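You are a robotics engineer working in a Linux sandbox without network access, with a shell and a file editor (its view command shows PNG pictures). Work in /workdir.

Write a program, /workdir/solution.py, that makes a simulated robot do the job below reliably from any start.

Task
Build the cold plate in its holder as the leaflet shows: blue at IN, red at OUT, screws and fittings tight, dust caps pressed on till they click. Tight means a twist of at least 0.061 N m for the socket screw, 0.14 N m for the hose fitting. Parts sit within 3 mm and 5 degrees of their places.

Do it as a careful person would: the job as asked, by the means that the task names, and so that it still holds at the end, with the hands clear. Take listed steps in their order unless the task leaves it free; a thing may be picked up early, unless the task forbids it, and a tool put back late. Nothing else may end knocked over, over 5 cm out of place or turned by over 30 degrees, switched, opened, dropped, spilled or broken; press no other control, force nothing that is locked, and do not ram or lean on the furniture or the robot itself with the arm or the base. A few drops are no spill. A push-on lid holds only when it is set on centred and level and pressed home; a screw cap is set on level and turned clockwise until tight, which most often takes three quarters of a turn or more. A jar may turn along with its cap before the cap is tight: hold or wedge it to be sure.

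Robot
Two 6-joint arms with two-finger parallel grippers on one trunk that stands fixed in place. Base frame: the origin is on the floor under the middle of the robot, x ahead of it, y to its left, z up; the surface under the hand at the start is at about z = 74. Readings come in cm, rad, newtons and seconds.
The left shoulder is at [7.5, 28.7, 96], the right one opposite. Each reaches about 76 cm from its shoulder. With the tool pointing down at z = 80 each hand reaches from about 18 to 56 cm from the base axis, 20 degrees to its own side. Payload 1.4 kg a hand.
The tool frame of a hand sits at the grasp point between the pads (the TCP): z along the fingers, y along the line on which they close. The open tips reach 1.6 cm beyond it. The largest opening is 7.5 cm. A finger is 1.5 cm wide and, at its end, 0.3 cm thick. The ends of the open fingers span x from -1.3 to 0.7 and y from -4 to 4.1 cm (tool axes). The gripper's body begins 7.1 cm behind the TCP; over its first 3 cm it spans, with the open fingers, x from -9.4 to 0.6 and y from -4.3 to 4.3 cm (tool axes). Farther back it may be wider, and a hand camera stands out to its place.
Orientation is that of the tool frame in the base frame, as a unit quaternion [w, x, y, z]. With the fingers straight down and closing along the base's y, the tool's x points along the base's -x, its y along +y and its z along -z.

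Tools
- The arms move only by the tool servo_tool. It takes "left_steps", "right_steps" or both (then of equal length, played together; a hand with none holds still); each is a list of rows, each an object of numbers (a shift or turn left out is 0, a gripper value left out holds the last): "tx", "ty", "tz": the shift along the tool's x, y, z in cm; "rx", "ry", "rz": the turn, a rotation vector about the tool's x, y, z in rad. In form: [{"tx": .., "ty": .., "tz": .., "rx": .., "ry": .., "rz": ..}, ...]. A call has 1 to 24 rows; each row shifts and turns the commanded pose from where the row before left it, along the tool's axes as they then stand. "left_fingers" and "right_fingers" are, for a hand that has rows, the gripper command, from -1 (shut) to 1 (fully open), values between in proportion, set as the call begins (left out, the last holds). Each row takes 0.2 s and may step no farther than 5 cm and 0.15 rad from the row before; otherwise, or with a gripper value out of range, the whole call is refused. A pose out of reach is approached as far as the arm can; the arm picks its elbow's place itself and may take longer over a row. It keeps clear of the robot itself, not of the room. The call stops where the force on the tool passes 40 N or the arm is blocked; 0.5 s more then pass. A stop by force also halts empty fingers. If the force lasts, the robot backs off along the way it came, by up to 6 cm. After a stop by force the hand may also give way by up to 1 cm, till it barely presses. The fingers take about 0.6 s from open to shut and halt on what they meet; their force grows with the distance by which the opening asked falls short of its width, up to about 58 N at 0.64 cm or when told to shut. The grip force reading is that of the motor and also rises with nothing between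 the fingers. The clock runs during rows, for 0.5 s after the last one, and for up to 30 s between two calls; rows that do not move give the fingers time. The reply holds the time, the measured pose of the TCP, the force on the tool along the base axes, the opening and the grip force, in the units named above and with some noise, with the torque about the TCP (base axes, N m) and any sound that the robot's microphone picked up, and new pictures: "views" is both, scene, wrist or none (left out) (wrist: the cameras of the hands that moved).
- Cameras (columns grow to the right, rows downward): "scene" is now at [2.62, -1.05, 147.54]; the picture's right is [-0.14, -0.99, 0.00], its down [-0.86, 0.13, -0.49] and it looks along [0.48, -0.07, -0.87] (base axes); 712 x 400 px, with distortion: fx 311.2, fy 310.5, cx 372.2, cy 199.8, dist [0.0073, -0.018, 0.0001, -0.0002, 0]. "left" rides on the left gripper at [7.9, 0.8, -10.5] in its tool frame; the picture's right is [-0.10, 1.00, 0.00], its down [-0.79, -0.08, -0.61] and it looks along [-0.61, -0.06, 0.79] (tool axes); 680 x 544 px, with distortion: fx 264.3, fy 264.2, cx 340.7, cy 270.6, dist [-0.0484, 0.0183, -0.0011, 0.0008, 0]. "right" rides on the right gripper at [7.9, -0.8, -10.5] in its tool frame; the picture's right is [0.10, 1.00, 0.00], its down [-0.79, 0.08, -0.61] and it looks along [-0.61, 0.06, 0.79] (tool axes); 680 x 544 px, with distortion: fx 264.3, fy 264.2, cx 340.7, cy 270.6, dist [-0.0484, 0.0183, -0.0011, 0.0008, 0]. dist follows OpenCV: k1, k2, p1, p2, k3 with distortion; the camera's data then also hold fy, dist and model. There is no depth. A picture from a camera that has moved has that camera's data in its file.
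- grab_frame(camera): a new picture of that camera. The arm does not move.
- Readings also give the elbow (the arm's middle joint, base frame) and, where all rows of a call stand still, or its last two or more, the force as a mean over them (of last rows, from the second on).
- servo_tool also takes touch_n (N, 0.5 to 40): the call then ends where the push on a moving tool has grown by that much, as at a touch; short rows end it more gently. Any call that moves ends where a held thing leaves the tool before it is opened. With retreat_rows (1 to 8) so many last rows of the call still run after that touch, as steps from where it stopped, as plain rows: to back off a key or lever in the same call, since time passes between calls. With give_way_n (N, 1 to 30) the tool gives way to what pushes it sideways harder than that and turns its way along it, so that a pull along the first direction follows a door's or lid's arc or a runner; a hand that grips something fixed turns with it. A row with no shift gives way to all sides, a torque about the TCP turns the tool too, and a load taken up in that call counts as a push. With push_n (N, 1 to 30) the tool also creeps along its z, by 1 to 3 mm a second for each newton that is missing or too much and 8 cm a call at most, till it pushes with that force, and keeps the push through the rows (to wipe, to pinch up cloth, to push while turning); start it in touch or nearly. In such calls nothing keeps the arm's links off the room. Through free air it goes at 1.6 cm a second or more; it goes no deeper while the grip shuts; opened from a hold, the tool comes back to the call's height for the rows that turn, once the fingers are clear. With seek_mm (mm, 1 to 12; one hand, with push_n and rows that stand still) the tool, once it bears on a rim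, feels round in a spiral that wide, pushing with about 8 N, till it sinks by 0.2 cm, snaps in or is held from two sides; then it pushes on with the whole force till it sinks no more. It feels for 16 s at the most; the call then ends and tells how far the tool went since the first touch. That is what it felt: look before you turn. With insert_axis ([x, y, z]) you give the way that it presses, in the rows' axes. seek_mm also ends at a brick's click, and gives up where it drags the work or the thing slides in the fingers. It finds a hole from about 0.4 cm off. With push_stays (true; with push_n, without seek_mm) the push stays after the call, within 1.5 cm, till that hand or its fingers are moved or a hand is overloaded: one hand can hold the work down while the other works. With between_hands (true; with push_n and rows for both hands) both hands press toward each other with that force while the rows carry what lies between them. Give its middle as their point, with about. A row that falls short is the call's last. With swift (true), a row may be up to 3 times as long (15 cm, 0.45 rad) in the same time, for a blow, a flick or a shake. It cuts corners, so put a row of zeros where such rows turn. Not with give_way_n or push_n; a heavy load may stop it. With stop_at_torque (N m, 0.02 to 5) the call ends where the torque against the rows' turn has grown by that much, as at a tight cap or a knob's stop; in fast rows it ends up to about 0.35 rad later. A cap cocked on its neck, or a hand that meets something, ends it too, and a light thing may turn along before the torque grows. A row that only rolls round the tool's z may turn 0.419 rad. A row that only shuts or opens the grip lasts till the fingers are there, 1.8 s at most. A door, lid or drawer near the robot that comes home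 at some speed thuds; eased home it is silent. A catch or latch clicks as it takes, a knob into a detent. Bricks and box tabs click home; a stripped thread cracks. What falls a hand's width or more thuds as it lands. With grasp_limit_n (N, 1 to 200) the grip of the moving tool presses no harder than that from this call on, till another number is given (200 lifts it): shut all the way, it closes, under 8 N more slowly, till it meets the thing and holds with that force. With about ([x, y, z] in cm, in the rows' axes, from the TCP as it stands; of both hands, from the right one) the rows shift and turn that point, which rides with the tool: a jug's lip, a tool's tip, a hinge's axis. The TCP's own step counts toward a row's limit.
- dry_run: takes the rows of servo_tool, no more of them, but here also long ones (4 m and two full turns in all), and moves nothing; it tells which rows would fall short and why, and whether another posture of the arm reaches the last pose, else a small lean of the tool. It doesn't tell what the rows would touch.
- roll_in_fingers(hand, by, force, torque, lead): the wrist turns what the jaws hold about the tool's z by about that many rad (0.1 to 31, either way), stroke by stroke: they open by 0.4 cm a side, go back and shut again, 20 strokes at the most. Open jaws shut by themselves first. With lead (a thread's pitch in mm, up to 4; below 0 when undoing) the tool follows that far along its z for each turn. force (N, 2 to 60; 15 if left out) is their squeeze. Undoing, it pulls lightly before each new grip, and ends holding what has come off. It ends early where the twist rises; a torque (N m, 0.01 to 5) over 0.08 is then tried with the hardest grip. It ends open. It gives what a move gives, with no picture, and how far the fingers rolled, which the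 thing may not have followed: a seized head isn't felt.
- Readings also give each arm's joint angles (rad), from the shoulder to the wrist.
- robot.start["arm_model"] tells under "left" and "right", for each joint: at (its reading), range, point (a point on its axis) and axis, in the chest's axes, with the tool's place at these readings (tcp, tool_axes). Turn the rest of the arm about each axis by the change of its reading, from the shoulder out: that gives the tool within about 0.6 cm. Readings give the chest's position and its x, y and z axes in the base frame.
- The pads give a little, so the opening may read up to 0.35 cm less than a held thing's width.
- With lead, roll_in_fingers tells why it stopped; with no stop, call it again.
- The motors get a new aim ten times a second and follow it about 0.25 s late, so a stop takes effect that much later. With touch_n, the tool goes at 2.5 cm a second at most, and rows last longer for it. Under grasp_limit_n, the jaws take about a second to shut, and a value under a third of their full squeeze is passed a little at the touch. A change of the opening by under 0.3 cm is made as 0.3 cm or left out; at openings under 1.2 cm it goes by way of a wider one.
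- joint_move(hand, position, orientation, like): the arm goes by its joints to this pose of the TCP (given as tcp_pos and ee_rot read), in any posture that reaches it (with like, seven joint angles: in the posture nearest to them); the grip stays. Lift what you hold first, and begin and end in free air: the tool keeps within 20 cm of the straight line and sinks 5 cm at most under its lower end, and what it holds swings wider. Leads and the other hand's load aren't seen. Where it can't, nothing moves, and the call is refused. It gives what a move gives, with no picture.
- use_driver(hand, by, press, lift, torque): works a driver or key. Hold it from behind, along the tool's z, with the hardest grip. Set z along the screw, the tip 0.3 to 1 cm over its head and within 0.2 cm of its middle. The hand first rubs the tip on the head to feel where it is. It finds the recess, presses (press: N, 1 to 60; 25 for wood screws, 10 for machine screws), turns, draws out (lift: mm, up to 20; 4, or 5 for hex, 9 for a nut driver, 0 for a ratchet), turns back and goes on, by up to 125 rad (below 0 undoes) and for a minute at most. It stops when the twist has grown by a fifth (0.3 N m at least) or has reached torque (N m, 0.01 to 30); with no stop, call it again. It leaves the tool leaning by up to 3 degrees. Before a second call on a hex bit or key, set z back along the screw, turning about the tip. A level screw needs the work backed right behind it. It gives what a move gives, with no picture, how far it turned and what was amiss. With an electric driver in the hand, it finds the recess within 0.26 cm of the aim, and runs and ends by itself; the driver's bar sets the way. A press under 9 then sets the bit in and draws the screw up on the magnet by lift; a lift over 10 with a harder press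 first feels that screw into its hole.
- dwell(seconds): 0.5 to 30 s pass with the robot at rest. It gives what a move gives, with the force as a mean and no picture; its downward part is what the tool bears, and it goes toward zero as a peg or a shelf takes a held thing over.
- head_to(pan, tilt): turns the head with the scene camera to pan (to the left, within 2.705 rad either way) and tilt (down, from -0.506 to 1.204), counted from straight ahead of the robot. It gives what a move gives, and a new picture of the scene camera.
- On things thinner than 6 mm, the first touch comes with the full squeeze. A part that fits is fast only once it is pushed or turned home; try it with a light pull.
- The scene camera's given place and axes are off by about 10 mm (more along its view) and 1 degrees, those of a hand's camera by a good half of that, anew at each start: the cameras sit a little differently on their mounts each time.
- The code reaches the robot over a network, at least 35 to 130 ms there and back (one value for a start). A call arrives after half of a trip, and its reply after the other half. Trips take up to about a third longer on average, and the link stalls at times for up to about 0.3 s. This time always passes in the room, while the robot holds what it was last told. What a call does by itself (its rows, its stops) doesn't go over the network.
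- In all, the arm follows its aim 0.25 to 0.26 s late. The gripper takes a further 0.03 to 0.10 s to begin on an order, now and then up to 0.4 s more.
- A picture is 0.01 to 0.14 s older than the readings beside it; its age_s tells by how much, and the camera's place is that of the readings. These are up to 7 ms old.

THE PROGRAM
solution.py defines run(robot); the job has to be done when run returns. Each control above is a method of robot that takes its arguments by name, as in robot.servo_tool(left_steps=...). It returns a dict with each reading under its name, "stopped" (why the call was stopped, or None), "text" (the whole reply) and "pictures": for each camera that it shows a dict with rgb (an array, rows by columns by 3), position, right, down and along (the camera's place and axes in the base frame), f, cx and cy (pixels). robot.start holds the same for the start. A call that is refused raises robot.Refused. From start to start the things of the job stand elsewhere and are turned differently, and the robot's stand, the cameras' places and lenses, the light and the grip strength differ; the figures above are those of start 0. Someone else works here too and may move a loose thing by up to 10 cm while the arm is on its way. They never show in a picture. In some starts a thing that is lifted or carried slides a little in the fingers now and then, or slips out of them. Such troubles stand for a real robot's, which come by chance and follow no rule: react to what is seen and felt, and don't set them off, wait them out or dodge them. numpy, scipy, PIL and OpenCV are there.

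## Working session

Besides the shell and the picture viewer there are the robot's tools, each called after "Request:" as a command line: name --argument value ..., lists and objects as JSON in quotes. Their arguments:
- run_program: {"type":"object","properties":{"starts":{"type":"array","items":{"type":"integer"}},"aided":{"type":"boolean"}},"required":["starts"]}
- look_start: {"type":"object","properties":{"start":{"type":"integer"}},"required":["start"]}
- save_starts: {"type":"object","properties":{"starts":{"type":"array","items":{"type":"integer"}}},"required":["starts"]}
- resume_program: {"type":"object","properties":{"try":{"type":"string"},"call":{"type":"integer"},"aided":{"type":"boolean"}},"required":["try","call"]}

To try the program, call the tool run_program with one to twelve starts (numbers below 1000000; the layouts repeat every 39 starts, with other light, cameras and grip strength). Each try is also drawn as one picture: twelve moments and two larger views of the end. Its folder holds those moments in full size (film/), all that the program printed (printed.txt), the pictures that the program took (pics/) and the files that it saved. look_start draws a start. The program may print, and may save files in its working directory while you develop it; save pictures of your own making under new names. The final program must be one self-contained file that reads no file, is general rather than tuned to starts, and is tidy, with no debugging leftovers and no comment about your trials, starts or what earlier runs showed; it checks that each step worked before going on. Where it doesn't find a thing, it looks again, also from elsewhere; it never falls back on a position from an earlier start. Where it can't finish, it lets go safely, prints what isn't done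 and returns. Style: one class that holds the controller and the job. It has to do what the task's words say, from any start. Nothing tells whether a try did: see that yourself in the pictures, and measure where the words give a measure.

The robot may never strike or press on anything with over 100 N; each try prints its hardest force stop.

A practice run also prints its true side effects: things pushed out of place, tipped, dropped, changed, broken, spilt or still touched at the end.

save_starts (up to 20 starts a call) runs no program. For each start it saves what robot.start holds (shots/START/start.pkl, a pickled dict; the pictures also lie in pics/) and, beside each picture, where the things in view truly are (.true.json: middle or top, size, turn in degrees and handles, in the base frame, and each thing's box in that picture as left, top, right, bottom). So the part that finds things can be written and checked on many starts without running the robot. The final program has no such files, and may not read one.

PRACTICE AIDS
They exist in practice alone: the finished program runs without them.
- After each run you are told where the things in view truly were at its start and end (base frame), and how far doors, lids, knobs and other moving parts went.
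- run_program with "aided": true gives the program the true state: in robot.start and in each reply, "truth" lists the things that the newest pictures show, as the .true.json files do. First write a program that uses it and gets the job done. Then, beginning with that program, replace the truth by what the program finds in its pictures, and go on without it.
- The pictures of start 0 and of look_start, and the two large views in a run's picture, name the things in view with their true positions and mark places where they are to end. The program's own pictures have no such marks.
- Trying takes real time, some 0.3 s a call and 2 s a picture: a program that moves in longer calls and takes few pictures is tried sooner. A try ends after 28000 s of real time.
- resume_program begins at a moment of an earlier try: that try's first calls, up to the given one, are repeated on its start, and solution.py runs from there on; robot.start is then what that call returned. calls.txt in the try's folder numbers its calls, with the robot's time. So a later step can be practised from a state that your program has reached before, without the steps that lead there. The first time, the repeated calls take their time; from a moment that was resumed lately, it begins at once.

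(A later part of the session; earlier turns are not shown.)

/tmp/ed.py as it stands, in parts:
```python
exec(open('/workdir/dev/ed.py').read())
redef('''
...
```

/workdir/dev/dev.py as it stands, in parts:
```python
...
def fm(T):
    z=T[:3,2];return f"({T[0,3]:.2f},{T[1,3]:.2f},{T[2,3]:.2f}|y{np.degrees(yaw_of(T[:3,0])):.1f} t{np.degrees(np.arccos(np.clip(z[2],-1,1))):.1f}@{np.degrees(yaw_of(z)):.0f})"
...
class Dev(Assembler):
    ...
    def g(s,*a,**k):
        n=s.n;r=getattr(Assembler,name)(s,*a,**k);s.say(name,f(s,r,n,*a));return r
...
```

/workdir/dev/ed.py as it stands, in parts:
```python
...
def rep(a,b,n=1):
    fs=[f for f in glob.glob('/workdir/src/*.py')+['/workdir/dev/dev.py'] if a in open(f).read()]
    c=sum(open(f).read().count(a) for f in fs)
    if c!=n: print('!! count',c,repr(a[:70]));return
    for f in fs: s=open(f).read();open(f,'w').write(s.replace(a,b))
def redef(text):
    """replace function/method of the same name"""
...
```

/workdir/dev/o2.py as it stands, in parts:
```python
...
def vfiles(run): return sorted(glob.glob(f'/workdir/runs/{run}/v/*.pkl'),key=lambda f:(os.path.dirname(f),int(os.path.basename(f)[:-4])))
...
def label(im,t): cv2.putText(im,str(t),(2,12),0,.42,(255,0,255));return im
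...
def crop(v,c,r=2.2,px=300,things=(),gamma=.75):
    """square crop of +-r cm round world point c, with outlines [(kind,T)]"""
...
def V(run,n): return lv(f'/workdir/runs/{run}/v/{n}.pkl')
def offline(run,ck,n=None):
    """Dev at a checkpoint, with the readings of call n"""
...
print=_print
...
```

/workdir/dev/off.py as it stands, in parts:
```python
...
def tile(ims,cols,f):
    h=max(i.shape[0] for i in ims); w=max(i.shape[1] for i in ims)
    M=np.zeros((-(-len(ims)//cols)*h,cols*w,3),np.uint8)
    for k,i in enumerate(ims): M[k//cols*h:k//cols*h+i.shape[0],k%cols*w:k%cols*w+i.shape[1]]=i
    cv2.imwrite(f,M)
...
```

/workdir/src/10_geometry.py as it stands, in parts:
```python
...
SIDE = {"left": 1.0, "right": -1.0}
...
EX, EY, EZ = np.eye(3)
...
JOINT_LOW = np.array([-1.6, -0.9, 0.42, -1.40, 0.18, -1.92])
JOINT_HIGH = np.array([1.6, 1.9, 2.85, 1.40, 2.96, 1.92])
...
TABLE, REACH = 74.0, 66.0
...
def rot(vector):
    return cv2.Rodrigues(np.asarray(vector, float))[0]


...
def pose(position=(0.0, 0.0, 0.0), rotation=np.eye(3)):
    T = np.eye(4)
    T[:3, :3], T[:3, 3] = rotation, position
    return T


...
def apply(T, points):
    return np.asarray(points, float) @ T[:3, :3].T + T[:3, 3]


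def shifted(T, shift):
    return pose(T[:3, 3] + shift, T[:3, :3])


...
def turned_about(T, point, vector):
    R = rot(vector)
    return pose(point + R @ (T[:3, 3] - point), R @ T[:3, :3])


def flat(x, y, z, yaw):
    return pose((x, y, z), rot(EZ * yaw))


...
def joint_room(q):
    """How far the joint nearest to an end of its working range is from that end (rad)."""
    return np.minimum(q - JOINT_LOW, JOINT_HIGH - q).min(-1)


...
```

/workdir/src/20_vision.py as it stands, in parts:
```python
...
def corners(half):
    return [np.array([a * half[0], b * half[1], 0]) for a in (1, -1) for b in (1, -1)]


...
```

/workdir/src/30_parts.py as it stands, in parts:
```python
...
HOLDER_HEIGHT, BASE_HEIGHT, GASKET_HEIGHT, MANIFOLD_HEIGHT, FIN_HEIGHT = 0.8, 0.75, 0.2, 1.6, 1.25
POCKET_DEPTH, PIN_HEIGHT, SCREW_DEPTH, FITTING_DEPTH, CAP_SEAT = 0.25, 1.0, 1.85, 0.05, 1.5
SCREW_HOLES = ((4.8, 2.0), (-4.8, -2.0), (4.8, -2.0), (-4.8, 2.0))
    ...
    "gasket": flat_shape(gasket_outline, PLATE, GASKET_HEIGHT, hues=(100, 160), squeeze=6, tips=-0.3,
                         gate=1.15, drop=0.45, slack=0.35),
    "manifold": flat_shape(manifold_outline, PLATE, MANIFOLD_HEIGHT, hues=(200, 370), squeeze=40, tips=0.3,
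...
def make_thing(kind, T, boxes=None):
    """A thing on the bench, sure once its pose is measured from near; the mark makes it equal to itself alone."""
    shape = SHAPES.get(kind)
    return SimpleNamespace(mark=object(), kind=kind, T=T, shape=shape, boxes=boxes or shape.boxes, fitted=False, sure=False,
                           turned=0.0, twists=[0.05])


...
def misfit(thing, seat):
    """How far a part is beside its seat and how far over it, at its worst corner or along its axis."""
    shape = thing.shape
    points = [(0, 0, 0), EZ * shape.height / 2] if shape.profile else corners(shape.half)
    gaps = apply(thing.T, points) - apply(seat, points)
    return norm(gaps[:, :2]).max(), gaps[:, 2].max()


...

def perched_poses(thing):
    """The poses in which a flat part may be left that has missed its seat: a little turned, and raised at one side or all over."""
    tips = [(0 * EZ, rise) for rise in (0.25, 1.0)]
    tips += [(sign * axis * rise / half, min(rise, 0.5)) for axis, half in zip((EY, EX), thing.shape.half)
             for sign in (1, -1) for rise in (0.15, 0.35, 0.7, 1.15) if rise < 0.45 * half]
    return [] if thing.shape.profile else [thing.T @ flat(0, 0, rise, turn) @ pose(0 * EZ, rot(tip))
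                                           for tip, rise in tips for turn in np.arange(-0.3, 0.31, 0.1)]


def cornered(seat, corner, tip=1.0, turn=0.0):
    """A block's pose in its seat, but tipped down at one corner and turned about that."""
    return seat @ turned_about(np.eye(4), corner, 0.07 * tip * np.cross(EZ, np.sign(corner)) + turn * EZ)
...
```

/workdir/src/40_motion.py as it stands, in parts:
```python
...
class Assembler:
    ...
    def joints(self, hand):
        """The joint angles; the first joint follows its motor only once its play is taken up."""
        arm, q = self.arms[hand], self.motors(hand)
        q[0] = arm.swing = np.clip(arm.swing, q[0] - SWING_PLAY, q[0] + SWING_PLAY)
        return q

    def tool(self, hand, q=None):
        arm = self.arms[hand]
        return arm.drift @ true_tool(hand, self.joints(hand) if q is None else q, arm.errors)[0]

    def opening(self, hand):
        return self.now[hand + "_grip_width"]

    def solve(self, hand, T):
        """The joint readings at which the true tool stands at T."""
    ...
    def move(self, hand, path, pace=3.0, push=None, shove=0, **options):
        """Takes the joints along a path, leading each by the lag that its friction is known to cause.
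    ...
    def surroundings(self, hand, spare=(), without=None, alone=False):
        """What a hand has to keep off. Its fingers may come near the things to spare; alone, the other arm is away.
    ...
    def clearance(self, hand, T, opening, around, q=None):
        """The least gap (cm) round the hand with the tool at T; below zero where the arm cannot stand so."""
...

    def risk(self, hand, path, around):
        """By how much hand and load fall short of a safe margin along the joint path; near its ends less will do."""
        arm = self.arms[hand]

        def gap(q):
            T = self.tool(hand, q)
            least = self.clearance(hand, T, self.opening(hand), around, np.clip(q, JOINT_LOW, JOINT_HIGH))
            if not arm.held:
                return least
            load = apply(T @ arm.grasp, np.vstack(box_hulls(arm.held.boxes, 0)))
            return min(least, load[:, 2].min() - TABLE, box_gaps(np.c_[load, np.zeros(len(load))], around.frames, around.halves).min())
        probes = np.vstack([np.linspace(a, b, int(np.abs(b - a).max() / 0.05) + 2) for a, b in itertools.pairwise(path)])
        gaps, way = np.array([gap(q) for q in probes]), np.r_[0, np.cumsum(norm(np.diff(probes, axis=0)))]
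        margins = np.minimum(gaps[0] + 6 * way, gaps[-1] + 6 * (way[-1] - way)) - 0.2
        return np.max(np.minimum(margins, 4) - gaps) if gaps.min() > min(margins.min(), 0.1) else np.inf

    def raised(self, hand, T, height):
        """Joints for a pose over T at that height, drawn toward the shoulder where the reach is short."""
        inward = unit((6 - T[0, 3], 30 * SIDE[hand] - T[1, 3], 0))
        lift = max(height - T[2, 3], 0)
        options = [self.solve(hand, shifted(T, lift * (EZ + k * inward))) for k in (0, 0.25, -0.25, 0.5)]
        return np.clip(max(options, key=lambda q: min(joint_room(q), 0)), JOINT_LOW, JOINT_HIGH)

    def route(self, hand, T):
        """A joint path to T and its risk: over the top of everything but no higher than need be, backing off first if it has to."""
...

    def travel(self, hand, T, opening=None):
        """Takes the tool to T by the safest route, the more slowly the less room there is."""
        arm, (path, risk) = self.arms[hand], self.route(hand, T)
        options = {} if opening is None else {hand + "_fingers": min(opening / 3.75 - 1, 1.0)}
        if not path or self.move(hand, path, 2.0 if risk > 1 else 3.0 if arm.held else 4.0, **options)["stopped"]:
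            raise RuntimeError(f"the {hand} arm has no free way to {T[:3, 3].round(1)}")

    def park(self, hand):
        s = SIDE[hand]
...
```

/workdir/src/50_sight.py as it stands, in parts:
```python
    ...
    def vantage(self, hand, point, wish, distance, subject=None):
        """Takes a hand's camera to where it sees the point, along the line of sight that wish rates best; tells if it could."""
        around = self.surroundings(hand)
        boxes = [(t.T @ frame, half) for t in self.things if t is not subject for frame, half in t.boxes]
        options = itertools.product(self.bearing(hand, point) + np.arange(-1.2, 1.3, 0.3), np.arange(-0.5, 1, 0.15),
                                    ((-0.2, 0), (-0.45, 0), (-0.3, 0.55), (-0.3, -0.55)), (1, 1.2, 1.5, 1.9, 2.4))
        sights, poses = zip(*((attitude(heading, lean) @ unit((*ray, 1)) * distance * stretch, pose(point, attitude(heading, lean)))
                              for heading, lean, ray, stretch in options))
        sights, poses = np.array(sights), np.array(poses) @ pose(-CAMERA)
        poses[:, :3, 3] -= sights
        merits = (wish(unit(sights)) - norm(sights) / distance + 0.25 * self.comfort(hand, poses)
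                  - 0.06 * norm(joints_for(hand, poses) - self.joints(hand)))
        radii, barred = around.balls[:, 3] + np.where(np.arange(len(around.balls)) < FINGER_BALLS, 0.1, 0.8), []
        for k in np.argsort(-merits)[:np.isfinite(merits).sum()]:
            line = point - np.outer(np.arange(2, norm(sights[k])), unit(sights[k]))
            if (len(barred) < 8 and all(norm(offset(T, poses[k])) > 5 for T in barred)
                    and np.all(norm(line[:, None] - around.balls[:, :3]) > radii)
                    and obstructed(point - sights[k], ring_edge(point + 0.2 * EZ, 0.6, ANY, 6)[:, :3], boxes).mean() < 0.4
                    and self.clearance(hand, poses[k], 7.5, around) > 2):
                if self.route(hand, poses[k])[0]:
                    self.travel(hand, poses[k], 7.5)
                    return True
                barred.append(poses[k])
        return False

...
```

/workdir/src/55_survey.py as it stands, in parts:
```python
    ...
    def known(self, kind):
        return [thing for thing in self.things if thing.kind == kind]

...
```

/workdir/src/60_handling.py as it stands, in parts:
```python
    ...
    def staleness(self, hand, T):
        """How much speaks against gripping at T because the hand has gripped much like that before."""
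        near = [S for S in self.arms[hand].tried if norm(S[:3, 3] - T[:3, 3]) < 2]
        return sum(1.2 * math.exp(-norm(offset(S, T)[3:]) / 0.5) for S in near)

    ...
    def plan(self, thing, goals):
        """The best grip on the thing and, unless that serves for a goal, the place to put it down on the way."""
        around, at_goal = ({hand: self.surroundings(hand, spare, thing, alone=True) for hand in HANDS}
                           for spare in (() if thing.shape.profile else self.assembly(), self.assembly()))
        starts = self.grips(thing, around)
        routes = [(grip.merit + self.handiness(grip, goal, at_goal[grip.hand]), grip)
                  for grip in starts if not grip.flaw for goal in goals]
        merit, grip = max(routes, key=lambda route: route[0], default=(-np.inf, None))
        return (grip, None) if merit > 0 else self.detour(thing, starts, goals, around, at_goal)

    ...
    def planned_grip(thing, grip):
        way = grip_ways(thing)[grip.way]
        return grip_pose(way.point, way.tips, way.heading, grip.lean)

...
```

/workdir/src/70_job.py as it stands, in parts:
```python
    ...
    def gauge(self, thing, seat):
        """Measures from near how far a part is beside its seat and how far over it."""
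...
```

```bash
cd /workdir && cp -r src /tmp/src_bak6 && cat dev/ed.py && sed -n '/^def turned_outline/,/^def /p' src/20_vision.py && cat dev/dev.py dev/full.py && ls -d runs/044*
```

```text
import glob
def rep(a,b,n=1):
    fs=[f for f in glob.glob('/workdir/src/*.py')+['/workdir/dev/dev.py'] if a in open(f).read()]
    c=sum(open(f).read().count(a) for f in fs)
    if c!=n: print('!! count',c,repr(a[:70]));return
    for f in fs: s=open(f).read();open(f,'w').write(s.replace(a,b))
def redef(text):
    """replace function/method of the same name"""
    import re
    text=text.strip('\n')+'\n';m=re.search(r'^( *)def (\w+)\(',text,re.M);ind,name=m.groups()
    for f in sorted(glob.glob('/workdir/src/*.py')):
        L=open(f).read().split('\n')
        for i,l in enumerate(L):
            if l.startswith(f'{ind}def {name}('):
                j=i+1
                while j<len(L) and (not L[j].strip() or L[j].startswith(ind+' ')): j+=1
                while not L[j-1].strip(): j-=1
                if L[i-1].strip().startswith('@'): i-=1
                open(f,'w').write('\n'.join(L[:i]+text.split('\n')[:-1]+L[j:]));return
    print('!! no def',name)
def turned_outline(profile, eye, spacing=0.1):
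    """Visible edges of a body of revolution about z; a profile row is z0, r0, z1, r1, colour direction."""
    bearing, distance = yaw_of(eye), max(math.hypot(eye[0], eye[1]), 1e-6)
    edges = []
    for k, (z0, r0, z1, r1, tint) in enumerate(profile):
        grazing = (r0 + (r1 - r0) * (eye[2] - z0) / (z1 - z0)) / distance
        for sign in (1, -1) if abs(grazing) < 0.95 else ():
            out = rot(EZ * (bearing + sign * math.acos(grazing)))[:, 0]
            edges.append(line_edge(r0 * out + z0 * EZ, r1 * out + z1 * EZ, out, tint, spacing, 0.04))
        for z, r, end in ((z0, r0, -1), (z1, r1, 1)):
            if 0 <= k + end < len(profile) and profile[k + end][2 - end] > r - 0.1:
                continue
            rim = ring_edge(z * EZ, r, tint, 24)
            wall_shows = rim[:, 6:8] @ eye[:2] / distance > grazing
            edges.append(rim[wall_shows != (end * (eye[2] - z) > 0)])
    edges = np.vstack(edges)
    path = edges[:, None, :3] + unit(eye - edges[:, None, :3]) * np.arange(0.1, 3, 0.1)[:, None]
    heights = np.ravel([(row[0] + 0.01, row[2] - 0.01) for row in profile])
    radii = np.interp(path[..., 2], heights, np.ravel([(row[1], row[3]) for row in profile]), 0, 0)
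    return edges[np.all(norm(path[..., :2]) > radii - 0.02, 1)]




import pickle,os,time,traceback
np.set_printoptions(precision=2,suppress=True,linewidth=200)
rad=np.radians;T0=time.time()
def P(p,hd,ln): return pose(p,attitude(rad(hd),rad(ln)))
def fm(T):
    z=T[:3,2];return f"({T[0,3]:.2f},{T[1,3]:.2f},{T[2,3]:.2f}|y{np.degrees(yaw_of(T[:3,0])):.1f} t{np.degrees(np.arccos(np.clip(z[2],-1,1))):.1f}@{np.degrees(yaw_of(z)):.0f})"
KIND={'copper base plate':'base','skived fin insert':'fin','fibre gasket':'gasket','manifold block':'manifold','socket screw':'screw','hose fitting':'blue fitting','dust cap':'blue cap'}
class Dev(Assembler):
    def __init__(s,robot):
        s.n=0;s.saved=[];super().__init__(robot)
    def say(s,*a):
        with open('o.txt','a') as f: print(f'[{s.n}]',*a,file=f)
        with open('time.txt','a') as f: print(s.n,round(time.time()-T0),s.now.get('clock'),a[0] if a else '',file=f)
    def call(s,c,**k):
        if time.time()-T0>s.limit: raise TimeoutError
        o=super().call(c,**k);s.n+=1
        with open('t.txt','a') as f: print(f'[{s.n}]',c,{a:(len(b) if 'steps' in a else b) for a,b in k.items()},o.get('text','').replace('\n',' | '),file=f)
        if o.get('stopped'): s.say('STOPPED',o['stopped'])
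        x=[l for l in o.get('text','').split('\n') if not l.startswith(('left','right','stopped','chest','head pan','clock','taken','stops so'))]
        if x: s.say('TEXT',x,[k for k in o if not k.startswith(('left','right','chest','head pan','clock','text','stopped','pictures','truth'))])
        return o
    def keep(s,v,**k):
        d={a:b for a,b in vars(v).items() if a not in('image','slopes','hidden')}
        d.update(k,png=cv2.imencode('.png',np.clip(np.rint(v.image*200),0,255).astype(np.uint8))[1],mask=cv2.imencode('.png',v.hidden)[1],n=s.n,truth=s.now.get('truth'))
        os.makedirs('v',exist_ok=True);pickle.dump(d,open(f'v/{s.n}.pkl','wb'))
    def look(s,h):
        v=super().look(h);v.n=s.n;s.keep(v,hand=h,things=[(t.kind,t.T.copy()) for t in s.things]);return v
    def learn(s,h,v,fit,T):
        super().learn(h,v,fit,T)
        if s.verbose: s.say('learn',h,round(fit.score,2),fit.count,offset(T,fit.T)*[10,10,10,57,57,57])
    verbose=True;ev={}
    def trace(s,*a):pass
    def checkpoint(s,name):
        sh=[t.shape for t in s.things]
        s.workpiece=None
        for t in s.things:t.shape=None
        pickle.dump({k:v for k,v in vars(s).items() if k not in('robot','now','to_do')},open(f'ck_{s.n}.pkl','wb'));s.say('CHECKPOINT',name)
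        for t,x in zip(s.things,sh):t.shape=x
    def restore(s,f):
        vars(s).update(pickle.load(open(f,'rb')))
        for h,a in s.arms.items():
            vars(a).setdefault('tried',[])
            if len(a.errors)==52:a.errors=np.delete(a.errors,45);a.swing=s.motors(h)[0]-a.way[0];a.band[0]=.0075
        for t in s.things:
            t.shape=SHAPES.get(t.kind);d=dict(vars(t));vars(t).clear();vars(t).update({'mark':object(),**d})
        s.holder.fitted=True;s.prepared=1
    def truth_survey(s):
        for h in HANDS:s.park(h)
        o=s.call('head_to',pan=0.05,tilt=1.0);s.keep(make_view(o['pictures']['scene']),hand='scene');s.from_truth(o['truth'])
    def from_truth(s,truth):
        s.things=[]
        for t in truth:
            c=np.array(t['centre']);k=KIND.get(t['name']);y=rad(t['yaw'])
            if k=='gasket':
                H=c*[1,1,0]+[12,-18,74];s.holder=make_thing('holder',pose(H));s.things.append(s.holder);s.holder.fitted=True
                s.things.append(make_thing('fixture',pose(H),FIXTURES))
                s.things.append(make_thing('fixture',pose(H+(25,-23,0)),[block((9,21),26.5)]))
            if t['name']=='cold plate leaflet':s.things.append(make_thing('fixture',flat(*c[:2],74,y+np.pi/2)@pose((-9.65,0,0),rot(EY*.47)),[block((2,21),30,(2,0))]))
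            if k and SHAPES[k].profile:s.things.append(make_thing(k,lying(c,y,rad(t['tilt']),SHAPES[k].height)))
            elif k:s.things.append(make_thing(k,flat(*c[:2],t['foot_top_z'][0],y)))
        s.say([(t.kind,fm(t.T)) for t in s.things if t.shape])
def logged(name,f=lambda r:r):
    def g(s,*a,**k):
        n=s.n;r=getattr(Assembler,name)(s,*a,**k);s.say(name,f(s,r,n,*a));return r
    setattr(Dev,name,g)
U=np.array([10,10,10,57.3,57.3,57.3])
def fo(A,B): return ' '.join(f'{x:.1f}' for x in offset(A,B)*U)

def tru(s,t):
    c=middle(t);L=[x for x in s.now.get('truth') or [] if KIND.get(x['name'],'?').split()[-1]==t.kind.split()[-1]]
    if not L or s.F is None: return ''
    c=apply(s.F,c);x=min(L,key=lambda x:norm(x['centre']-c));return f"TRUE d{(x['centre']-c)*10} y{x['yaw']} t{x['tilt']} z{x['foot_top_z']}"
Dev.F=None;Dev.limit=5000;Dev.loose_only=False;Dev.verbose=False
def _fb(s):
    Assembler.find_bench(s);g=[t for t in s.now.get('truth') or [] if 'gasket' in t['name']]
    if g: s.F=pose(np.array(g[0]['centre'])*[1,1,0]+[12,-18,74])@inverse(s.holder.T)
    s.say('bench',[fm(t.T) for t in s.things if t.shape],s.F is not None and fo(s.holder.T,s.F@s.holder.T))
Dev.find_bench=_fb
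def _m(s,*a,**k):
    s.lastfit=r=Assembler.match(s,*a,**k);return r
Dev.match=_m
logged('calibrate',lambda s,r,n,h:f'{h} {len(s.arms[h].sightings)}')
logged('inspect',lambda s,r,n,t:f'{t.kind} {t.sure} {s.lastfit.score:.2f} s{s.lastfit.sign:.1f} {fm(t.T)} {tru(s,t)}')
logged('find',lambda s,r,n,t,v:f'{r} {s.lastfit.score:.2f} {fm(t.T)}')
logged('plan',lambda s,r,n,t,*a:f'{t.kind} {fm(t.T)} '+(f'{r[0].hand} way{r[0].way} lean{np.degrees(r[0].lean):.0f} m{r[0].merit:.2f} f{r[0].flaw:.1f} '+(f'VIA {fm(r[1])}' if r[1] is not None else '') if r[0] else 'NONE'))
logged('settle',lambda s,r,n,h,T,*a:f'{r} {s.n-n} calls {fo(T,s.tool(h))}')
logged('lower',lambda s,r,n,h,z,*a:f'{r-z:.2f} {s.n-n} calls')
logged('take',lambda s,r,n,t,p:f'{r} w{s.opening(p.hand)}')
logged('witness',lambda s,r,n,h,p:f'{r} {fm(s.tool(h))}')
logged('circle',lambda s,r,n,h,T,rr,F:f'{rr} {F} z{(s.tool(h)@s.arms[h].grasp)[2,3]:.2f} {s.now[h+"_wrist_force"]}')
logged('strokes',lambda s,r,n,t:f'{r[0]} {len(r[1])} {fm(r[1][0])}')
logged('press',lambda s,r,n,h,F:f'{s.n-n} {s.clicked}')
logged('twisted',lambda s,r,n,h,t:f'{r} {s.now[h+"_ft_torque"][2]} b{np.median(t.twists):.3f} {t.turned:.1f} w{s.opening(h)} {fm(s.tool(h)@pose(PINCH))}')
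logged('survey',lambda s,r,n,v:f'{len(v)} views; missing {[k for k,c in PARTS.items() if len(s.known(k))<c]}')
_mis=misfit
def misfit(t,seat):
    r=_mis(t,seat);CUR.say('misfit',f'{r[0]:.2f} {r[1]:.2f}',fo(seat,t.T),tru(CUR,t));return r
def _se(s,t,seats):
    global fit_pose
    n=s.n;old=fit_pose;sc=[]
    def fp(*a,**k):
        f=old(*a,**k);sc.append(round(f.score,2));return f
    fit_pose=fp
    try: r=Assembler.check_seat(s,t,seats)
    finally: fit_pose=old
    if s.n>n: s.say('SEATED',t.kind,t.fitted,sc[-4:],tru(s,t))
    return r
Dev.check_seat=_se
def _cg(s,h,*v):
    g=s.arms[h].grasp;r=Assembler.check_grasp(s,h,*v);s.say('grasp',round(r,2),len(v),fo(g,s.arms[h].grasp),fm(s.arms[h].held.T),tru(s,s.arms[h].held));return r
Dev.check_grasp=_cg
def _in(s,kind,seat,ways=1):
    for t in s.assembly():
        if t.kind==kind and norm(t.T[:2,3]-seat[:2,3])<.6: return t
    t=Assembler.install(s,kind,seat,ways);s.checkpoint(kind);return t
Dev.install=_in
def _fa(s,t):
    if not getattr(t,'tight',0) and not s.loose_only:
        Assembler.tighten(s,t);t.tight=1;s.checkpoint('tight')
Dev.tighten=_fa
def _pr(s):
    if not getattr(s,'prepared',0): Assembler.prepare(s);s.prepared=1;s.checkpoint('prepared')
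Dev.prepare=_pr
import builtins;_print=builtins.print
def print(*a,**k):
    if 'file' in k or 'CUR' not in globals(): return _print(*a,**k)
    CUR.say('PRINT',*a)
def run(robot):
    global CUR
    CUR=s=Dev(robot)
    try: main(s)
    except Exception: s.say('CRASH',traceback.format_exc()[-900:])

def _ne(s,h,seat,corner):
    old=s.move
    def mv(hh,p,*a,**k):
        r=Assembler.move(s,hh,p,*a,**k);T=s.tool(h)@s.arms[h].grasp
        s.say('circle',0,k.get('push'),f'z{apply(T,corner)[2]:.2f}',np.sign(corner[:2])*apply(inverse(seat)@T,corner)[:2]*10-np.abs(corner[:2])*10,s.now[h+"_wrist_force"]);return r
    s.move=mv
    try: return Assembler.nest(s,h,seat,corner)
    finally: del s.move
Dev.nest=_ne

def main(s):
    s.work();s.say('END',s.to_do)
runs/044_start103
runs/044_start106
runs/044_start107
runs/044_start78
runs/044_start80
runs/044_start81
runs/044_start86
runs/044_start88
runs/044_start89
```

```bash
cd /workdir && grep -n -E "plan|PRINT|take|STOPPED|inspect" runs/044_start81/o.txt | tail -n 42 | cut -c1-190
```

```text
208:[488] plan fin (41.83,-15.73,74.10|y111.2 t1.1@-66) right way15 lean10 m7.18 f0.0 
214:[499] take True w3.16
231:[537] plan gasket (26.42,16.29,75.74|y89.7 t0.5@-104) left way5 lean7 m7.32 f0.0 
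237:[549] take True w5.56
248:[577] plan manifold (29.07,31.81,74.30|y52.6 t0.6@-176) left way0 lean7 m7.32 f0.0 
254:[589] take True w5.56
265:[618] plan screw (20.30,-3.46,74.05|y-65.1 t85.4@-65) right way30 lean-30 m5.15 f0.6 VIA (22.57,-7.27,74.22|y-29.7 t85.4@-30)
269:[623] take False w4.32
270:[627] inspect screw True 1.03 s0.2 (20.33,-3.44,74.12|y-63.8 t85.3@-64) TRUE d[0.91 0.78 0.69] y-173.0 t85 z[73.7, 74.9]
271:[627] plan screw (20.33,-3.44,74.12|y-63.8 t85.3@-64) right way5 lean50 m4.85 f0.0 
277:[640] take True w0.68
288:[663] plan screw (29.08,-22.29,74.08|y158.6 t86.4@159) right way25 lean-1 m6.17 f0.4 VIA (28.06,-9.27,74.22|y-59.8 t85.4@-60)
294:[678] take True w0.28
297:[689] inspect screw True 0.99 s0.0 (28.07,-9.63,73.98|y-65.4 t85.1@-60) TRUE d[2.02 0.46 2.02] y37.0 t85 z[73.6, 75.0]
298:[689] plan screw (28.07,-9.63,73.98|y-65.4 t85.1@-60) right way0 lean-21 m7.01 f0.0 
304:[701] take True w0.72
315:[724] plan screw (26.20,-25.84,74.29|y-133.8 t85.0@-134) right way8 lean-7 m3.30 f2.2 VIA (44.08,-29.13,74.22|y-104.8 t85.4@-105)
321:[738] STOPPED stopped in row 1 (right hand): the force on the tool passed its limit at 40 N (the readings are from after the stop); the commanded pose is now the measured one
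322:[741] take True w0.8
325:[751] inspect screw True 0.95 s0.2 (44.86,-28.72,74.20|y-119.5 t84.6@-119) TRUE d[-0.35  2.94 -0.23] y-27.0 t85 z[73.7, 74.9]
326:[751] plan screw (44.86,-28.72,74.20|y-119.5 t84.6@-119) right way5 lean30 m6.68 f0.0 
332:[763] take True w0.68
345:[792] plan screw (29.50,-27.33,74.19|y-104.0 t85.8@-103) right way0 lean-36 m5.45 f0.0 
346:[792] PRINT Mishap: the right arm has no free way to [ 28.8 -30.1  79. ]
347:[798] inspect screw True 1.07 s0.8 (29.50,-27.35,74.37|y-104.0 t85.1@-104) TRUE d[-0.03  2.09 -1.83] y148.0 t85 z[73.7, 74.9]
348:[798] plan screw (29.50,-27.35,74.37|y-104.0 t85.1@-104) right way0 lean-36 m4.33 f0.0 
349:[798] PRINT Mishap: the right arm has no free way to [ 28.8 -30.1  79.2]
350:[804] inspect screw True 1.11 s0.8 (29.50,-27.34,74.37|y-104.0 t84.7@-104) TRUE d[-0.07  1.96 -1.94] y148.0 t85 z[73.7, 74.9]
351:[804] plan screw (29.50,-27.34,74.37|y-104.0 t84.7@-104) right way0 lean-36 m3.12 f0.0 
352:[804] PRINT Mishap: the right arm has no free way to [ 28.8 -30.1  79.2]
353:[810] inspect screw True 1.16 s0.8 (29.50,-27.31,74.31|y-103.5 t84.7@-103) TRUE d[-0.15  1.73 -1.3 ] y148.0 t85 z[73.7, 74.9]
354:[810] plan screw (29.50,-27.31,74.31|y-103.5 t84.7@-103) right way0 lean-36 m1.77 f0.0 
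355:[810] PRINT Mishap: the right arm has no free way to [ 28.9 -30.1  79.2]
356:[816] inspect screw True 1.17 s0.8 (29.52,-27.32,74.32|y-103.7 t84.8@-103) TRUE d[-0.33  1.79 -1.41] y148.0 t85 z[73.7, 74.9]
357:[816] plan screw (29.52,-27.32,74.32|y-103.7 t84.8@-103) right way0 lean-36 m0.56 f0.0 
358:[816] PRINT Mishap: the right arm has no free way to [ 28.9 -30.1  79.2]
359:[822] inspect screw True 1.16 s0.7 (29.51,-27.31,74.25|y-103.6 t85.0@-103) TRUE d[-0.26  1.73 -0.72] y148.0 t85 z[73.7, 74.9]
360:[822] plan screw (29.51,-27.31,74.25|y-103.6 t85.0@-103) right way0 lean-36 m-0.65 f0.0 
361:[822] PRINT Mishap: the right arm has no free way to [ 28.9 -30.1  79.1]
362:[828] inspect screw True 1.12 s0.7 (29.50,-27.32,74.36|y-103.6 t84.7@-103) TRUE d[-0.15  1.8  -1.8 ] y148.0 t85 z[73.7, 74.9]
363:[828] plan screw (29.50,-27.32,74.36|y-103.6 t84.7@-103) right way0 lean-36 m-1.81 f0.0 
364:[828] PRINT Mishap: the right arm has no free way to [ 28.9 -30.1  79.2]
```

```bash
cd /workdir && cat dev/o2.py | head -70; ls runs/044_start81/*.pkl; ls runs/044_start81/v | sort -n | tail -8
```

```text
# offline helpers v2
import sys,glob,pickle,os,time
_o=open('/workdir/dev/off.py').read()
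for _f in sorted(glob.glob('/workdir/src/*.py'))+['/workdir/dev/dev.py']: globals().setdefault('_s',[]).append(open(_f).read())
exec(''.join(_s))
exec(_o[_o.index('def proj'):].replace("exec(open('/workdir/src/20_vision.py').read())",''))
def lv(f):
    d=pickle.load(open(f,'rb'));rgb=cv2.imdecode(d['png'],1)
    v=make_view(dict(rgb=rgb,f=d['f'][0],fy=d['f'][1],cx=d['c'][0],cy=d['c'][1],dist=d['dist']),d['T']);vars(v).update(d);v.rgb=rgb;v.hidden=cv2.imdecode(d['mask'],0);return v
def vfiles(run): return sorted(glob.glob(f'/workdir/runs/{run}/v/*.pkl'),key=lambda f:(os.path.dirname(f),int(os.path.basename(f)[:-4])))
def meta(f): return pickle.load(open(f,'rb'))
def label(im,t): cv2.putText(im,str(t),(2,12),0,.42,(255,0,255));return im
def survey_files(d): return [f"{d}/v/{l.split(']')[0][1:]}.pkl" for l in open(d+'/o.txt') if 'SURVEY' in l]
def crop(v,c,r=2.2,px=300,things=(),gamma=.75):
    """square crop of +-r cm round world point c, with outlines [(kind,T)]"""
    u=project(v,np.array(c));h=r*v.f[0]/((c-v.T[:3,3])@v.T[:3,2]);sc=px/2/h
    M=np.array([[sc,0,px/2-sc*u[0]],[0,sc,px/2-sc*u[1]]]);im=cv2.warpAffine(v.rgb[...,::-1],M,(px,px),flags=cv2.INTER_CUBIC);im=(255*(im/255.)**gamma).astype(np.uint8)
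    for k,T in things:
        e=SHAPES[k].outline(apply(inverse(T),v.T[:3,3]));uv=project(v,apply(T,e[:,:3]));_,s,cc,seen=measure_edges(v,T,e,2)
        good=np.zeros(len(e),int);good[seen]=1+((np.abs(s)<.8)&(cc>.04))
        for p,g in zip(uv,good): cv2.circle(im,tuple(int(x) for x in np.clip(M@np.r_[p,1],-999,999)*16),14,[(255,255,0),(255,0,255),(0,255,0)][g],-1,cv2.LINE_AA,4)
    return im
def V(run,n): return lv(f'/workdir/runs/{run}/v/{n}.pkl')
def offline(run,ck,n=None):
    """Dev at a checkpoint, with the readings of call n"""
    import re,ast
    global CUR
    CUR=s=Dev(SimpleNamespace(start=pickle.load(open('/workdir/shots/0/start.pkl','rb'))));s.say=lambda *a:None
    s.restore(f'/workdir/runs/{run}/ck_{ck}.pkl')
    for l in open(f'/workdir/runs/{run}/t.txt'):
        if int(l[1:l.index(']')])>(n or ck):break
        for k,x in re.findall(r'\| ((?:left|right)_[^:]*): ([^|]*)',l):
            try:s.now[k]=ast.literal_eval(x.strip())
            except Exception:pass
    return s
print=_print
def show(items,kind,r=3,px=300,cols=4,near=None,f='/tmp/a.png'):
    """items: [(run,n)]; crops round the thing of that kind nearest to the tool (or near)"""
    ims=[]
    for run,n in items:
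        v=V(run,n);c=apply(v.tool,PINCH) if near is None else (v.things[0][1][:3,3] if isinstance(near,str) else np.array(near))
        k,T=min([(k,T) for k,T in v.things if kind in k],key=lambda x:norm(x[1][:3,3]-c))
        ims.append(label(crop(v,apply(T,EZ*SHAPES[k].height/2),r,px,[(k,T)]),f'{run[9:]} {n}'))
    tile(ims,cols,f)
runs/044_start81/ck_157.pkl
runs/044_start81/ck_209.pkl
runs/044_start81/ck_37.pkl
runs/044_start81/ck_537.pkl
runs/044_start81/ck_577.pkl
runs/044_start81/ck_618.pkl
runs/044_start81/ck_663.pkl
runs/044_start81/ck_724.pkl
runs/044_start81/ck_792.pkl
808.pkl
810.pkl
814.pkl
816.pkl
820.pkl
822.pkl
826.pkl
828.pkl
```

```bash
cd /workdir && cat > /tmp/t1.py <<'E'
exec(open('/workdir/dev/o2.py').read())
s=offline('044_start81',792,828)
print(fm(s.holder.T),s.opening('right'))
t=[t for t in s.known('screw') if not t.fitted][0]
top=s.known('manifold')[0].T@pose(MANIFOLD_HEIGHT*EZ)
seat=top@pose((*SCREW_HOLES[3],-SCREW_DEPTH))
seats=[shifted(seat@flat(0,0,0,2*math.pi*k/24),1.25*EZ) for k in range(24)]
t0=time.time();g,p=s.plan(t,seats);print(time.time()-t0,g.hand,g.lean,g.opening,g.merit,p)
T=shifted(s.planned_grip(t,g),3.5*EZ);h=g.hand
ar=s.surroundings(h)
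for op in (g.opening,4,7.5):
    print(op,[round(s.clearance(h,shifted(T,z*EZ),op,ar),2) for z in (-3.5,0,2,4,8,12,16)])
print(s.route(h,T)[1])
for op in (g.opening,4):
    s.now['right_grip_width']=op;print(op,s.route(h,T)[1])
E
python /tmp/t1.py
```

```text
(38.23,-1.93,74.00|y-0.5 t0.0@0) 7.48
3.540726900100708 right -0.62 2.45 5.454557459392036 None
2.45 [np.float64(0.3), np.float64(0.3), np.float64(0.3), np.float64(0.99), np.float64(2.0), np.float64(3.36), np.float64(5.61)]
4 [np.float64(0.23), np.float64(0.23), np.float64(0.23), np.float64(0.23), np.float64(1.3), np.float64(2.86), np.float64(5.41)]
7.5 [np.float64(-1.47), np.float64(-1.47), np.float64(-1.47), np.float64(-1.47), np.float64(-0.15), np.float64(2.25), np.float64(3.99)]
inf
2.45 inf
4 inf
```

```bash
cd /workdir && cat >> /tmp/t1.py <<'E'
s.now['right_grip_width']=2.45
goal=s.solve(h,T);start=s.joints(h);here=s.tool(h);print(fm(here),fm(T),goal)
for hh in (6,9,13,18,24,30):
    path=[s.raised(h,e,TABLE+hh) for e in (here,T) if e[2,3]<TABLE+hh]+[goal]
    out=[]
    for a,b in itertools.pairwise([start]+path):
        out.append([round(s.clearance(h,s.tool(h,q),2.45,ar,np.clip(q,JOINT_LOW,JOINT_HIGH)),1).item() for q in np.linspace(a,b,9)])
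    print(hh,out,fm(s.tool(h,path[-2])))
E
python /tmp/t1.py | tail -7
```

```text
(36.45,-23.94,77.61|y149.4 t176.8@150) (28.84,-30.12,79.03|y76.6 t144.5@77) [-0.61  0.46  2.44  0.45  0.93  1.08]
6 [[0.9, 0.9, 1.0, 1.1, 1.3, 1.6, 1.8, 2.1, 2.3], [2.3, -0.5, -2.6, -2.7, -2.9, -2.3, -2.6, -1.3, 0.3], [0.3, 0.3, 0.3, 0.3, 0.3, 0.3, 0.3, 0.3, 0.3]] (28.84,-30.12,80.00|y76.6 t144.5@77)
9 [[0.9, 1.0, 1.4, 2.0, 2.4, 2.6, 2.5, 2.2, 2.1], [2.1, 1.4, 0.2, -1.6, -0.6, -1.9, -0.7, -0.2, 1.0], [1.0, 0.7, 0.4, 0.3, 0.2, 0.2, 0.3, 0.3, 0.3]] (28.84,-30.12,83.00|y76.6 t144.5@77)
13 [[0.9, 1.2, 2.2, 2.6, 2.0, 1.7, 1.6, 1.8, 2.3], [2.3, 2.8, 1.0, 0.3, -0.1, -0.2, -0.4, 1.1, 2.0], [2.0, 1.4, 1.0, 0.7, 0.7, 0.3, 0.2, 0.2, 0.3]] (28.84,-30.12,87.00|y76.6 t144.5@77)
18 [[0.9, 1.6, 2.3, 1.4, 1.0, 1.4, 2.4, 3.8, 4.6], [4.6, 4.8, 4.8, 4.1, 3.8, 3.9, 3.6, 3.7, 4.0], [4.0, 2.6, 1.7, 1.3, 0.6, 0.3, 0.2, 0.1, 0.3]] (28.84,-30.12,92.00|y76.6 t144.5@77)
24 [[0.9, 2.1, 1.1, 0.2, 1.0, 2.9, 4.4, 4.5, 4.7], [4.7, 5.0, 5.3, 5.5, 5.7, 5.8, 5.9, 5.9, 5.9], [5.9, 5.9, 4.0, 1.6, 0.7, 0.0, -0.2, -0.0, 0.3]] (28.84,-30.12,98.00|y76.6 t144.5@77)
30 [[0.9, 2.4, 1.0, 2.1, 4.6, 5.0, 5.4, 5.6, 5.8], [5.8, 5.8, 5.8, 5.8, 5.8, 5.8, 5.7, 5.7, 5.7], [5.7, 5.5, 5.3, 3.9, 0.6, -1.4, -2.0, -1.0, 0.3]] (36.19,-30.76,103.72|y79.3 t145.3@71)
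```

```bash
cd /workdir && cat > /tmp/e.py <<'E'
exec(open('/workdir/dev/ed.py').read())
redef('''
    def route(self, hand, T, opening):
        """A joint path to T and its risk: over the top of everything but no higher than need be, backing off first if it has to."""
        self.arms[hand].drift = np.eye(4)
        start, here, goal, around = self.joints(hand), self.tool(hand), self.solve(hand, T), self.surroundings(hand)
        exits = [here] + [shifted(here, 8 * way) for way in (-here[:3, 2], SIDE[hand] * EY + 0.3 * EZ, 0.3 * EZ - EX)]
        best, least = None, np.inf
        for first in exits if joint_room(goal) > -0.08 else ():
            up, down = [] if first is here else [self.raised(hand, first, 0)], [goal]
            for height in TABLE + np.array([6, 9, 13, 18, 24, 30]):
                up += [self.raised(hand, first, height)] * bool(first[2, 3] < height - 0.5)
                down += [self.raised(hand, T, height)] * bool(T[2, 3] < height - 0.5)
                risk = self.risk(hand, [start] + up + down[::-1], opening, around)
                if risk < least - 0.3:
                    best, least = up + down[::-1], risk
                if least <= 0.3:
                    return best, least
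        return best, least
''')
redef('''
    def travel(self, hand, T, opening=None):
        """Takes the tool to T by the safest route, the more slowly the less room there is."""
        arm, (path, risk) = self.arms[hand], self.route(hand, T, opening or self.opening(hand))
        options = {hand + "_fingers": min(opening / 3.75 - 1, 1.0)} if opening else {}
        if not path or self.move(hand, path, 2.0 if risk > 1 else 3.0 if arm.held else 4.0, **options)["stopped"]:
            raise RuntimeError(f"the {hand} arm has no free way to {T[:3, 3].round(1)}")
''')
rep("def risk(self, hand, path, around):","def risk(self, hand, path, opening, around):")
rep("least = self.clearance(hand, T, self.opening(hand), around, np.clip","least = self.clearance(hand, T, opening, around, np.clip")
rep("if self.route(hand, poses[k])[0]:","if self.route(hand, poses[k], 7.5)[0]:")
rep("return sum(1.2 * math.exp","return sum(2 * math.exp")
rep("for grip in starts if not grip.flaw for goal in goals]","for grip in starts if grip.merit > 0 and not grip.flaw for goal in goals]")
rep("gate=1.15, drop=0.45, slack=0.35),","gate=1.15, drop=0.45, slack=0.35, circles=((0.1, 1), (0.2, 2))),")
rep("points = [(0, 0, 0), EZ * shape.height / 2] if shape.profile else corners(shape.half)","points = np.outer((0.25, 0.6), EZ * shape.height) if shape.profile else corners(shape.half)")
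redef('''
def perched_poses(thing):
    """The poses in which a part may be left that is not quite in its seat: turned, tipped or raised a little."""
    if thing.shape.profile:
        return [thing.T @ pose(0.25 * EZ) @ turned_about(np.eye(4), 0.55 * thing.shape.height * EZ, rot(turn * EZ)[:, 0] * 0.14)
                for turn in np.arange(0, 6.2, 0.785)]
    tips = [(0 * EZ, rise) for rise in (0.25, 1.0)]
    tips += [(sign * axis * rise / half, min(rise, 0.5)) for axis, half in zip((EY, EX), thing.shape.half)
             for sign in (1, -1) for rise in (0.15, 0.35, 0.7, 1.15) if rise < 0.45 * half]
    return [thing.T @ flat(0, 0, rise, turn) @ pose(0 * EZ, rot(tip)) for tip, rise in tips for turn in np.arange(-0.3, 0.31, 0.1)]
''')
E
python /tmp/e.py; sed -i 's/s.route(h,T)\[1\]/s.route(h,T,4)[1]/' /tmp/t1.py; python /tmp/t1.py | head -8; grep -n -E "SEATED screw" runs/044_start89/o.txt | cut -c1-200
```

```text
(38.23,-1.93,74.00|y-0.5 t0.0@0) 7.48
3.5179531574249268 right -0.62 2.45 5.454557459392036 None
2.45 [np.float64(0.3), np.float64(0.3), np.float64(0.3), np.float64(0.99), np.float64(2.0), np.float64(3.36), np.float64(5.61)]
4 [np.float64(0.23), np.float64(0.23), np.float64(0.23), np.float64(0.23), np.float64(1.3), np.float64(2.86), np.float64(5.41)]
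7.5 [np.float64(-1.47), np.float64(-1.47), np.float64(-1.47), np.float64(-1.47), np.float64(-0.15), np.float64(2.25), np.float64(3.99)]
2.0060117910689303
2.45 2.0060117910689303
4 2.0060117910689303
304:[728] SEATED screw False [0.35, 0.38, 0.32, 0.32] TRUE d[ 0.07 -0.1   2.5 ] y161.0 t9 z[75.7, 78.5]
```

```bash
cd /workdir && ls runs/044_start89/*.pkl | tr '\n' ' '; sed -n 296,306p runs/044_start89/o.txt | cut -c1-170; cat > /tmp/t2.py <<'E'
exec(open('/workdir/dev/o2.py').read())
import re
ims=[]
for run in sorted(os.path.basename(d) for d in glob.glob('/workdir/runs/044_*')):
    cks=sorted(int(f.split('_')[-1][:-4]) for f in glob.glob(f'/workdir/runs/{run}/ck_*.pkl'))
    vs=[int(os.path.basename(f)[:-4]) for f in vfiles(run)]
    for l in open(f'/workdir/runs/{run}/o.txt'):
        if 'SEATED screw' not in l: continue
        n=int(l[1:l.index(']')]);s=offline(run,max(c for c in cks if c<n),n)
        k=sum(t.fitted for t in s.known('screw'))
        top=s.known('manifold')[0].T@pose(MANIFOLD_HEIGHT*EZ)
        views=[V(run,m) for m in [m for m in vs if m<=n][-2:]]
        s.close_views=lambda *a,**k:views
        out=[]
        for kk in [k]+([k+1] if k<3 else []):
            seat=top@pose((*SCREW_HOLES[kk],-SCREW_DEPTH));t=make_thing('screw',seat);sc=[]
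            old=fit_pose
            def fp(*a,**k):
                f=old(*a,**k);sc.append(round(float(f.score),2));return f
            fit_pose=fp;r=s.gauge(t,seat);fit_pose=old
            out.append(f'{r[0]:.2f} {r[1]:.2f} {sc[-4:]}')
            if kk==k and '89' in run: ims+=[crop(v,apply(t.T,2.3*EZ),1.2,300,th) for v in views for th in ([],[('screw',t.T)])]
        print(run[9:],n,out,l[l.index('] y'):].strip() if '] y' in l else '')
tile(ims,4,'/tmp/a.png')
E
python /tmp/t2.py
```

```text
runs/044_start89/ck_222.pkl runs/044_start89/ck_274.pkl runs/044_start89/ck_37.pkl runs/044_start89/ck_509.pkl runs/044_start89/ck_633.pkl runs/044_start89/ck_679.pkl [705] grasp 0.71 2 -0.4 -0.2 0.2 0.2 -0.5 -0.1 (56.29,-2.20,77.63|y0.8 t0.4@146) TRUE d[-0.24 -0.42  0.15] y164.0 t2 z[77.6, 80.3]
[709] settle True 4 calls 0.2 0.5 -0.2 0.2 -0.1 0.0
[711] grasp 0.8 2 -0.2 0.0 0.4 -0.0 -0.3 0.0 (56.28,-2.02,77.57|y1.0 t0.4@-147) TRUE d[-0.19 -0.1  -0.18] y164.0 t1 z[77.5, 80.3]
[714] settle True 3 calls 0.1 0.1 1.4 0.0 0.0 0.1
[716] grasp 0.77 2 -0.2 -0.1 0.2 0.1 -0.2 -0.1 (56.29,-2.16,77.76|y1.0 t0.2@151) TRUE d[-0.27  0.17 -0.07] y164.0 t1 z[77.7, 80.4]
[718] lower -0.08 2 calls
[720] grasp 0.67 2 0.2 0.0 -0.1 -0.0 0.4 0.0 (56.18,-2.23,76.59|y1.0 t0.5@19) TRUE d[-0.26 -0.09 -0.43] y164.0 t1 z[76.6, 79.3]
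[720] misfit 0.13 1.09 -0.8 -1.1 10.9 -0.2 0.5 0.0 TRUE d[-0.26 -0.09 -0.43] y164.0 t1 z[76.6, 79.3]
[728] SEATED screw False [0.35, 0.38, 0.32, 0.32] TRUE d[ 0.07 -0.1   2.5 ] y161.0 t9 z[75.7, 78.5]
[732] inspect screw False 0.43 s0.9 (56.25,-2.13,75.50|y1.0 t0.0@0) TRUE d[ 0.07 -0.1   2.5 ] y161.0 t9 z[75.7, 78.5]
[741] inspect screw False 0.25 s0.1 (49.89,-16.84,74.35|y1.1 t0.0@30) TRUE d[-129.55   40.76  -14.01] y-110.0 t85 z[73.7, 74.9]
103 612 ['0.07 -0.01 [0.57, 0.5, 0.38, 0.41]', '2.42 2.46 [0.24, 0.2, 0.05, 0.36]'] ] y-170.0 t9 z[75.7, 78.5]
103 645 ['0.10 -0.03 [0.49, 0.39, 0.39, 0.52]', '0.01 -0.04 [0.36, 0.41, 0.38, 0.32]'] ] y120.0 t0 z[75.5, 78.2]
103 680 ['0.21 0.09 [0.36, 0.4, 0.36, 0.62]', 'inf inf [0.16, 0.12, 0.06, 0.31]'] ] y-57.0 t7 z[75.7, 78.5]
103 719 ['0.05 -0.04 [0.53, 0.41, 0.32, 0.34]'] ] y59.0 t0 z[75.5, 78.2]
106 518 ['0.05 0.04 [0.54, 0.29, 0.39, 0.22]', '2.37 -2.16 [0.25, 0.36, 0.15, 0.53]'] ] y110.0 t0 z[75.5, 78.2]
106 574 ['0.19 0.29 [0.33, 0.3, 0.32, 0.47]', 'inf inf [0.15, 0.06, 0.1, 0.28]'] ] y-134.0 t0 z[75.5, 78.2]
106 668 ['0.12 -0.07 [0.68, 0.44, 0.4, 0.39]', 'inf inf [0.31, 0.06, 0.05, 0.0]'] ] y165.0 t0 z[75.5, 78.2]
106 734 ['inf inf [0.26, 0.28, 0.29, 0.21]'] ] y172.0 t0 z[75.5, 78.2]
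107 503 ['0.04 -0.02 [0.43, 0.31, 0.43, 0.43]', 'inf inf [0.17, 0.13, 0.14, 0.25]'] ] y-180.0 t0 z[75.5, 78.2]
107 568 ['0.03 -0.05 [0.44, 0.35, 0.37, 0.23]', '5.53 0.36 [0.29, 0.34, 0.24, 0.5]'] ] y-150.0 t0 z[75.5, 78.2]
107 607 ['0.02 -0.07 [0.71, 0.47, 0.41, 0.46]', 'inf inf [0.32, 0.32, 0.22, 0.28]'] ] y-134.0 t0 z[75.5, 78.2]
107 684 ['0.08 -0.00 [0.57, 0.49, 0.43, 0.29]'] ] y133.0 t0 z[75.5, 78.2]
78 379 ['0.05 -0.07 [0.57, 0.38, 0.37, 0.3]', 'inf inf [0.18, 0.15, 0.27, 0.29]'] ] y-122.0 t0 z[75.5, 78.2]
78 416 ['0.12 -0.00 [0.62, 0.51, 0.5, 0.44]', 'inf inf [0.2, 0.13, 0.18, 0.22]'] ] y135.0 t0 z[75.5, 78.2]
78 474 ['0.07 -0.11 [0.62, 0.45, 0.46, 0.36]', '3.49 0.54 [0.24, 0.23, 0.15, 0.38]'] ] y-97.0 t0 z[75.5, 78.2]
78 531 ['inf inf [0.35, 0.32, 0.23, 0.24]'] ] y134.0 t0 z[75.5, 78.2]
78 577 ['0.08 -0.03 [0.6, 0.34, 0.35, 0.37]'] ] y-52.0 t0 z[75.5, 78.2]
81 663 ['0.04 0.03 [0.47, 0.34, 0.33, 0.31]', 'inf inf [0.0, 0.0, 0.0, 0.0]'] ] y-31.0 t0 z[75.5, 78.2]
81 724 ['0.09 -0.07 [0.55, 0.35, 0.36, 0.31]', 'inf inf [0.3, 0.3, 0.15, 0.28]'] ] y-131.0 t0 z[75.5, 78.2]
81 792 ['0.06 -0.08 [0.59, 0.37, 0.34, 0.31]', '1.99 0.27 [0.35, 0.3, 0.29, 0.54]'] ] y156.0 t0 z[75.5, 78.2]
89 728 ['0.07 0.32 [0.42, 0.53, 0.41, 0.46]', 'inf inf [0.3, 0.31, 0.11, 0.36]'] ] y161.0 t9 z[75.7, 78.5]
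```

```bash
cd /workdir && cat > /tmp/t3.py <<'E'
exec(open('/workdir/dev/o2.py').read())
ims=[]
for run,n in (('044_start89',728),('044_start106',734),('044_start78',531),('044_start103',645),('044_start107',568),('044_start81',724)):
    vs=[int(os.path.basename(f)[:-4]) for f in vfiles(run)]
    for m in [m for m in vs if m<=n][-2:]:
        v=V(run,m);T=[T for k,T in v.things if k=='manifold'][0]
        ims.append(label(crop(v,apply(T,1.6*EZ),7,400),f'{run[9:]} {m}'))
tile(ims,4,'/tmp/a.png')
E
python /tmp/t3.py
```

```text
(no output)
```

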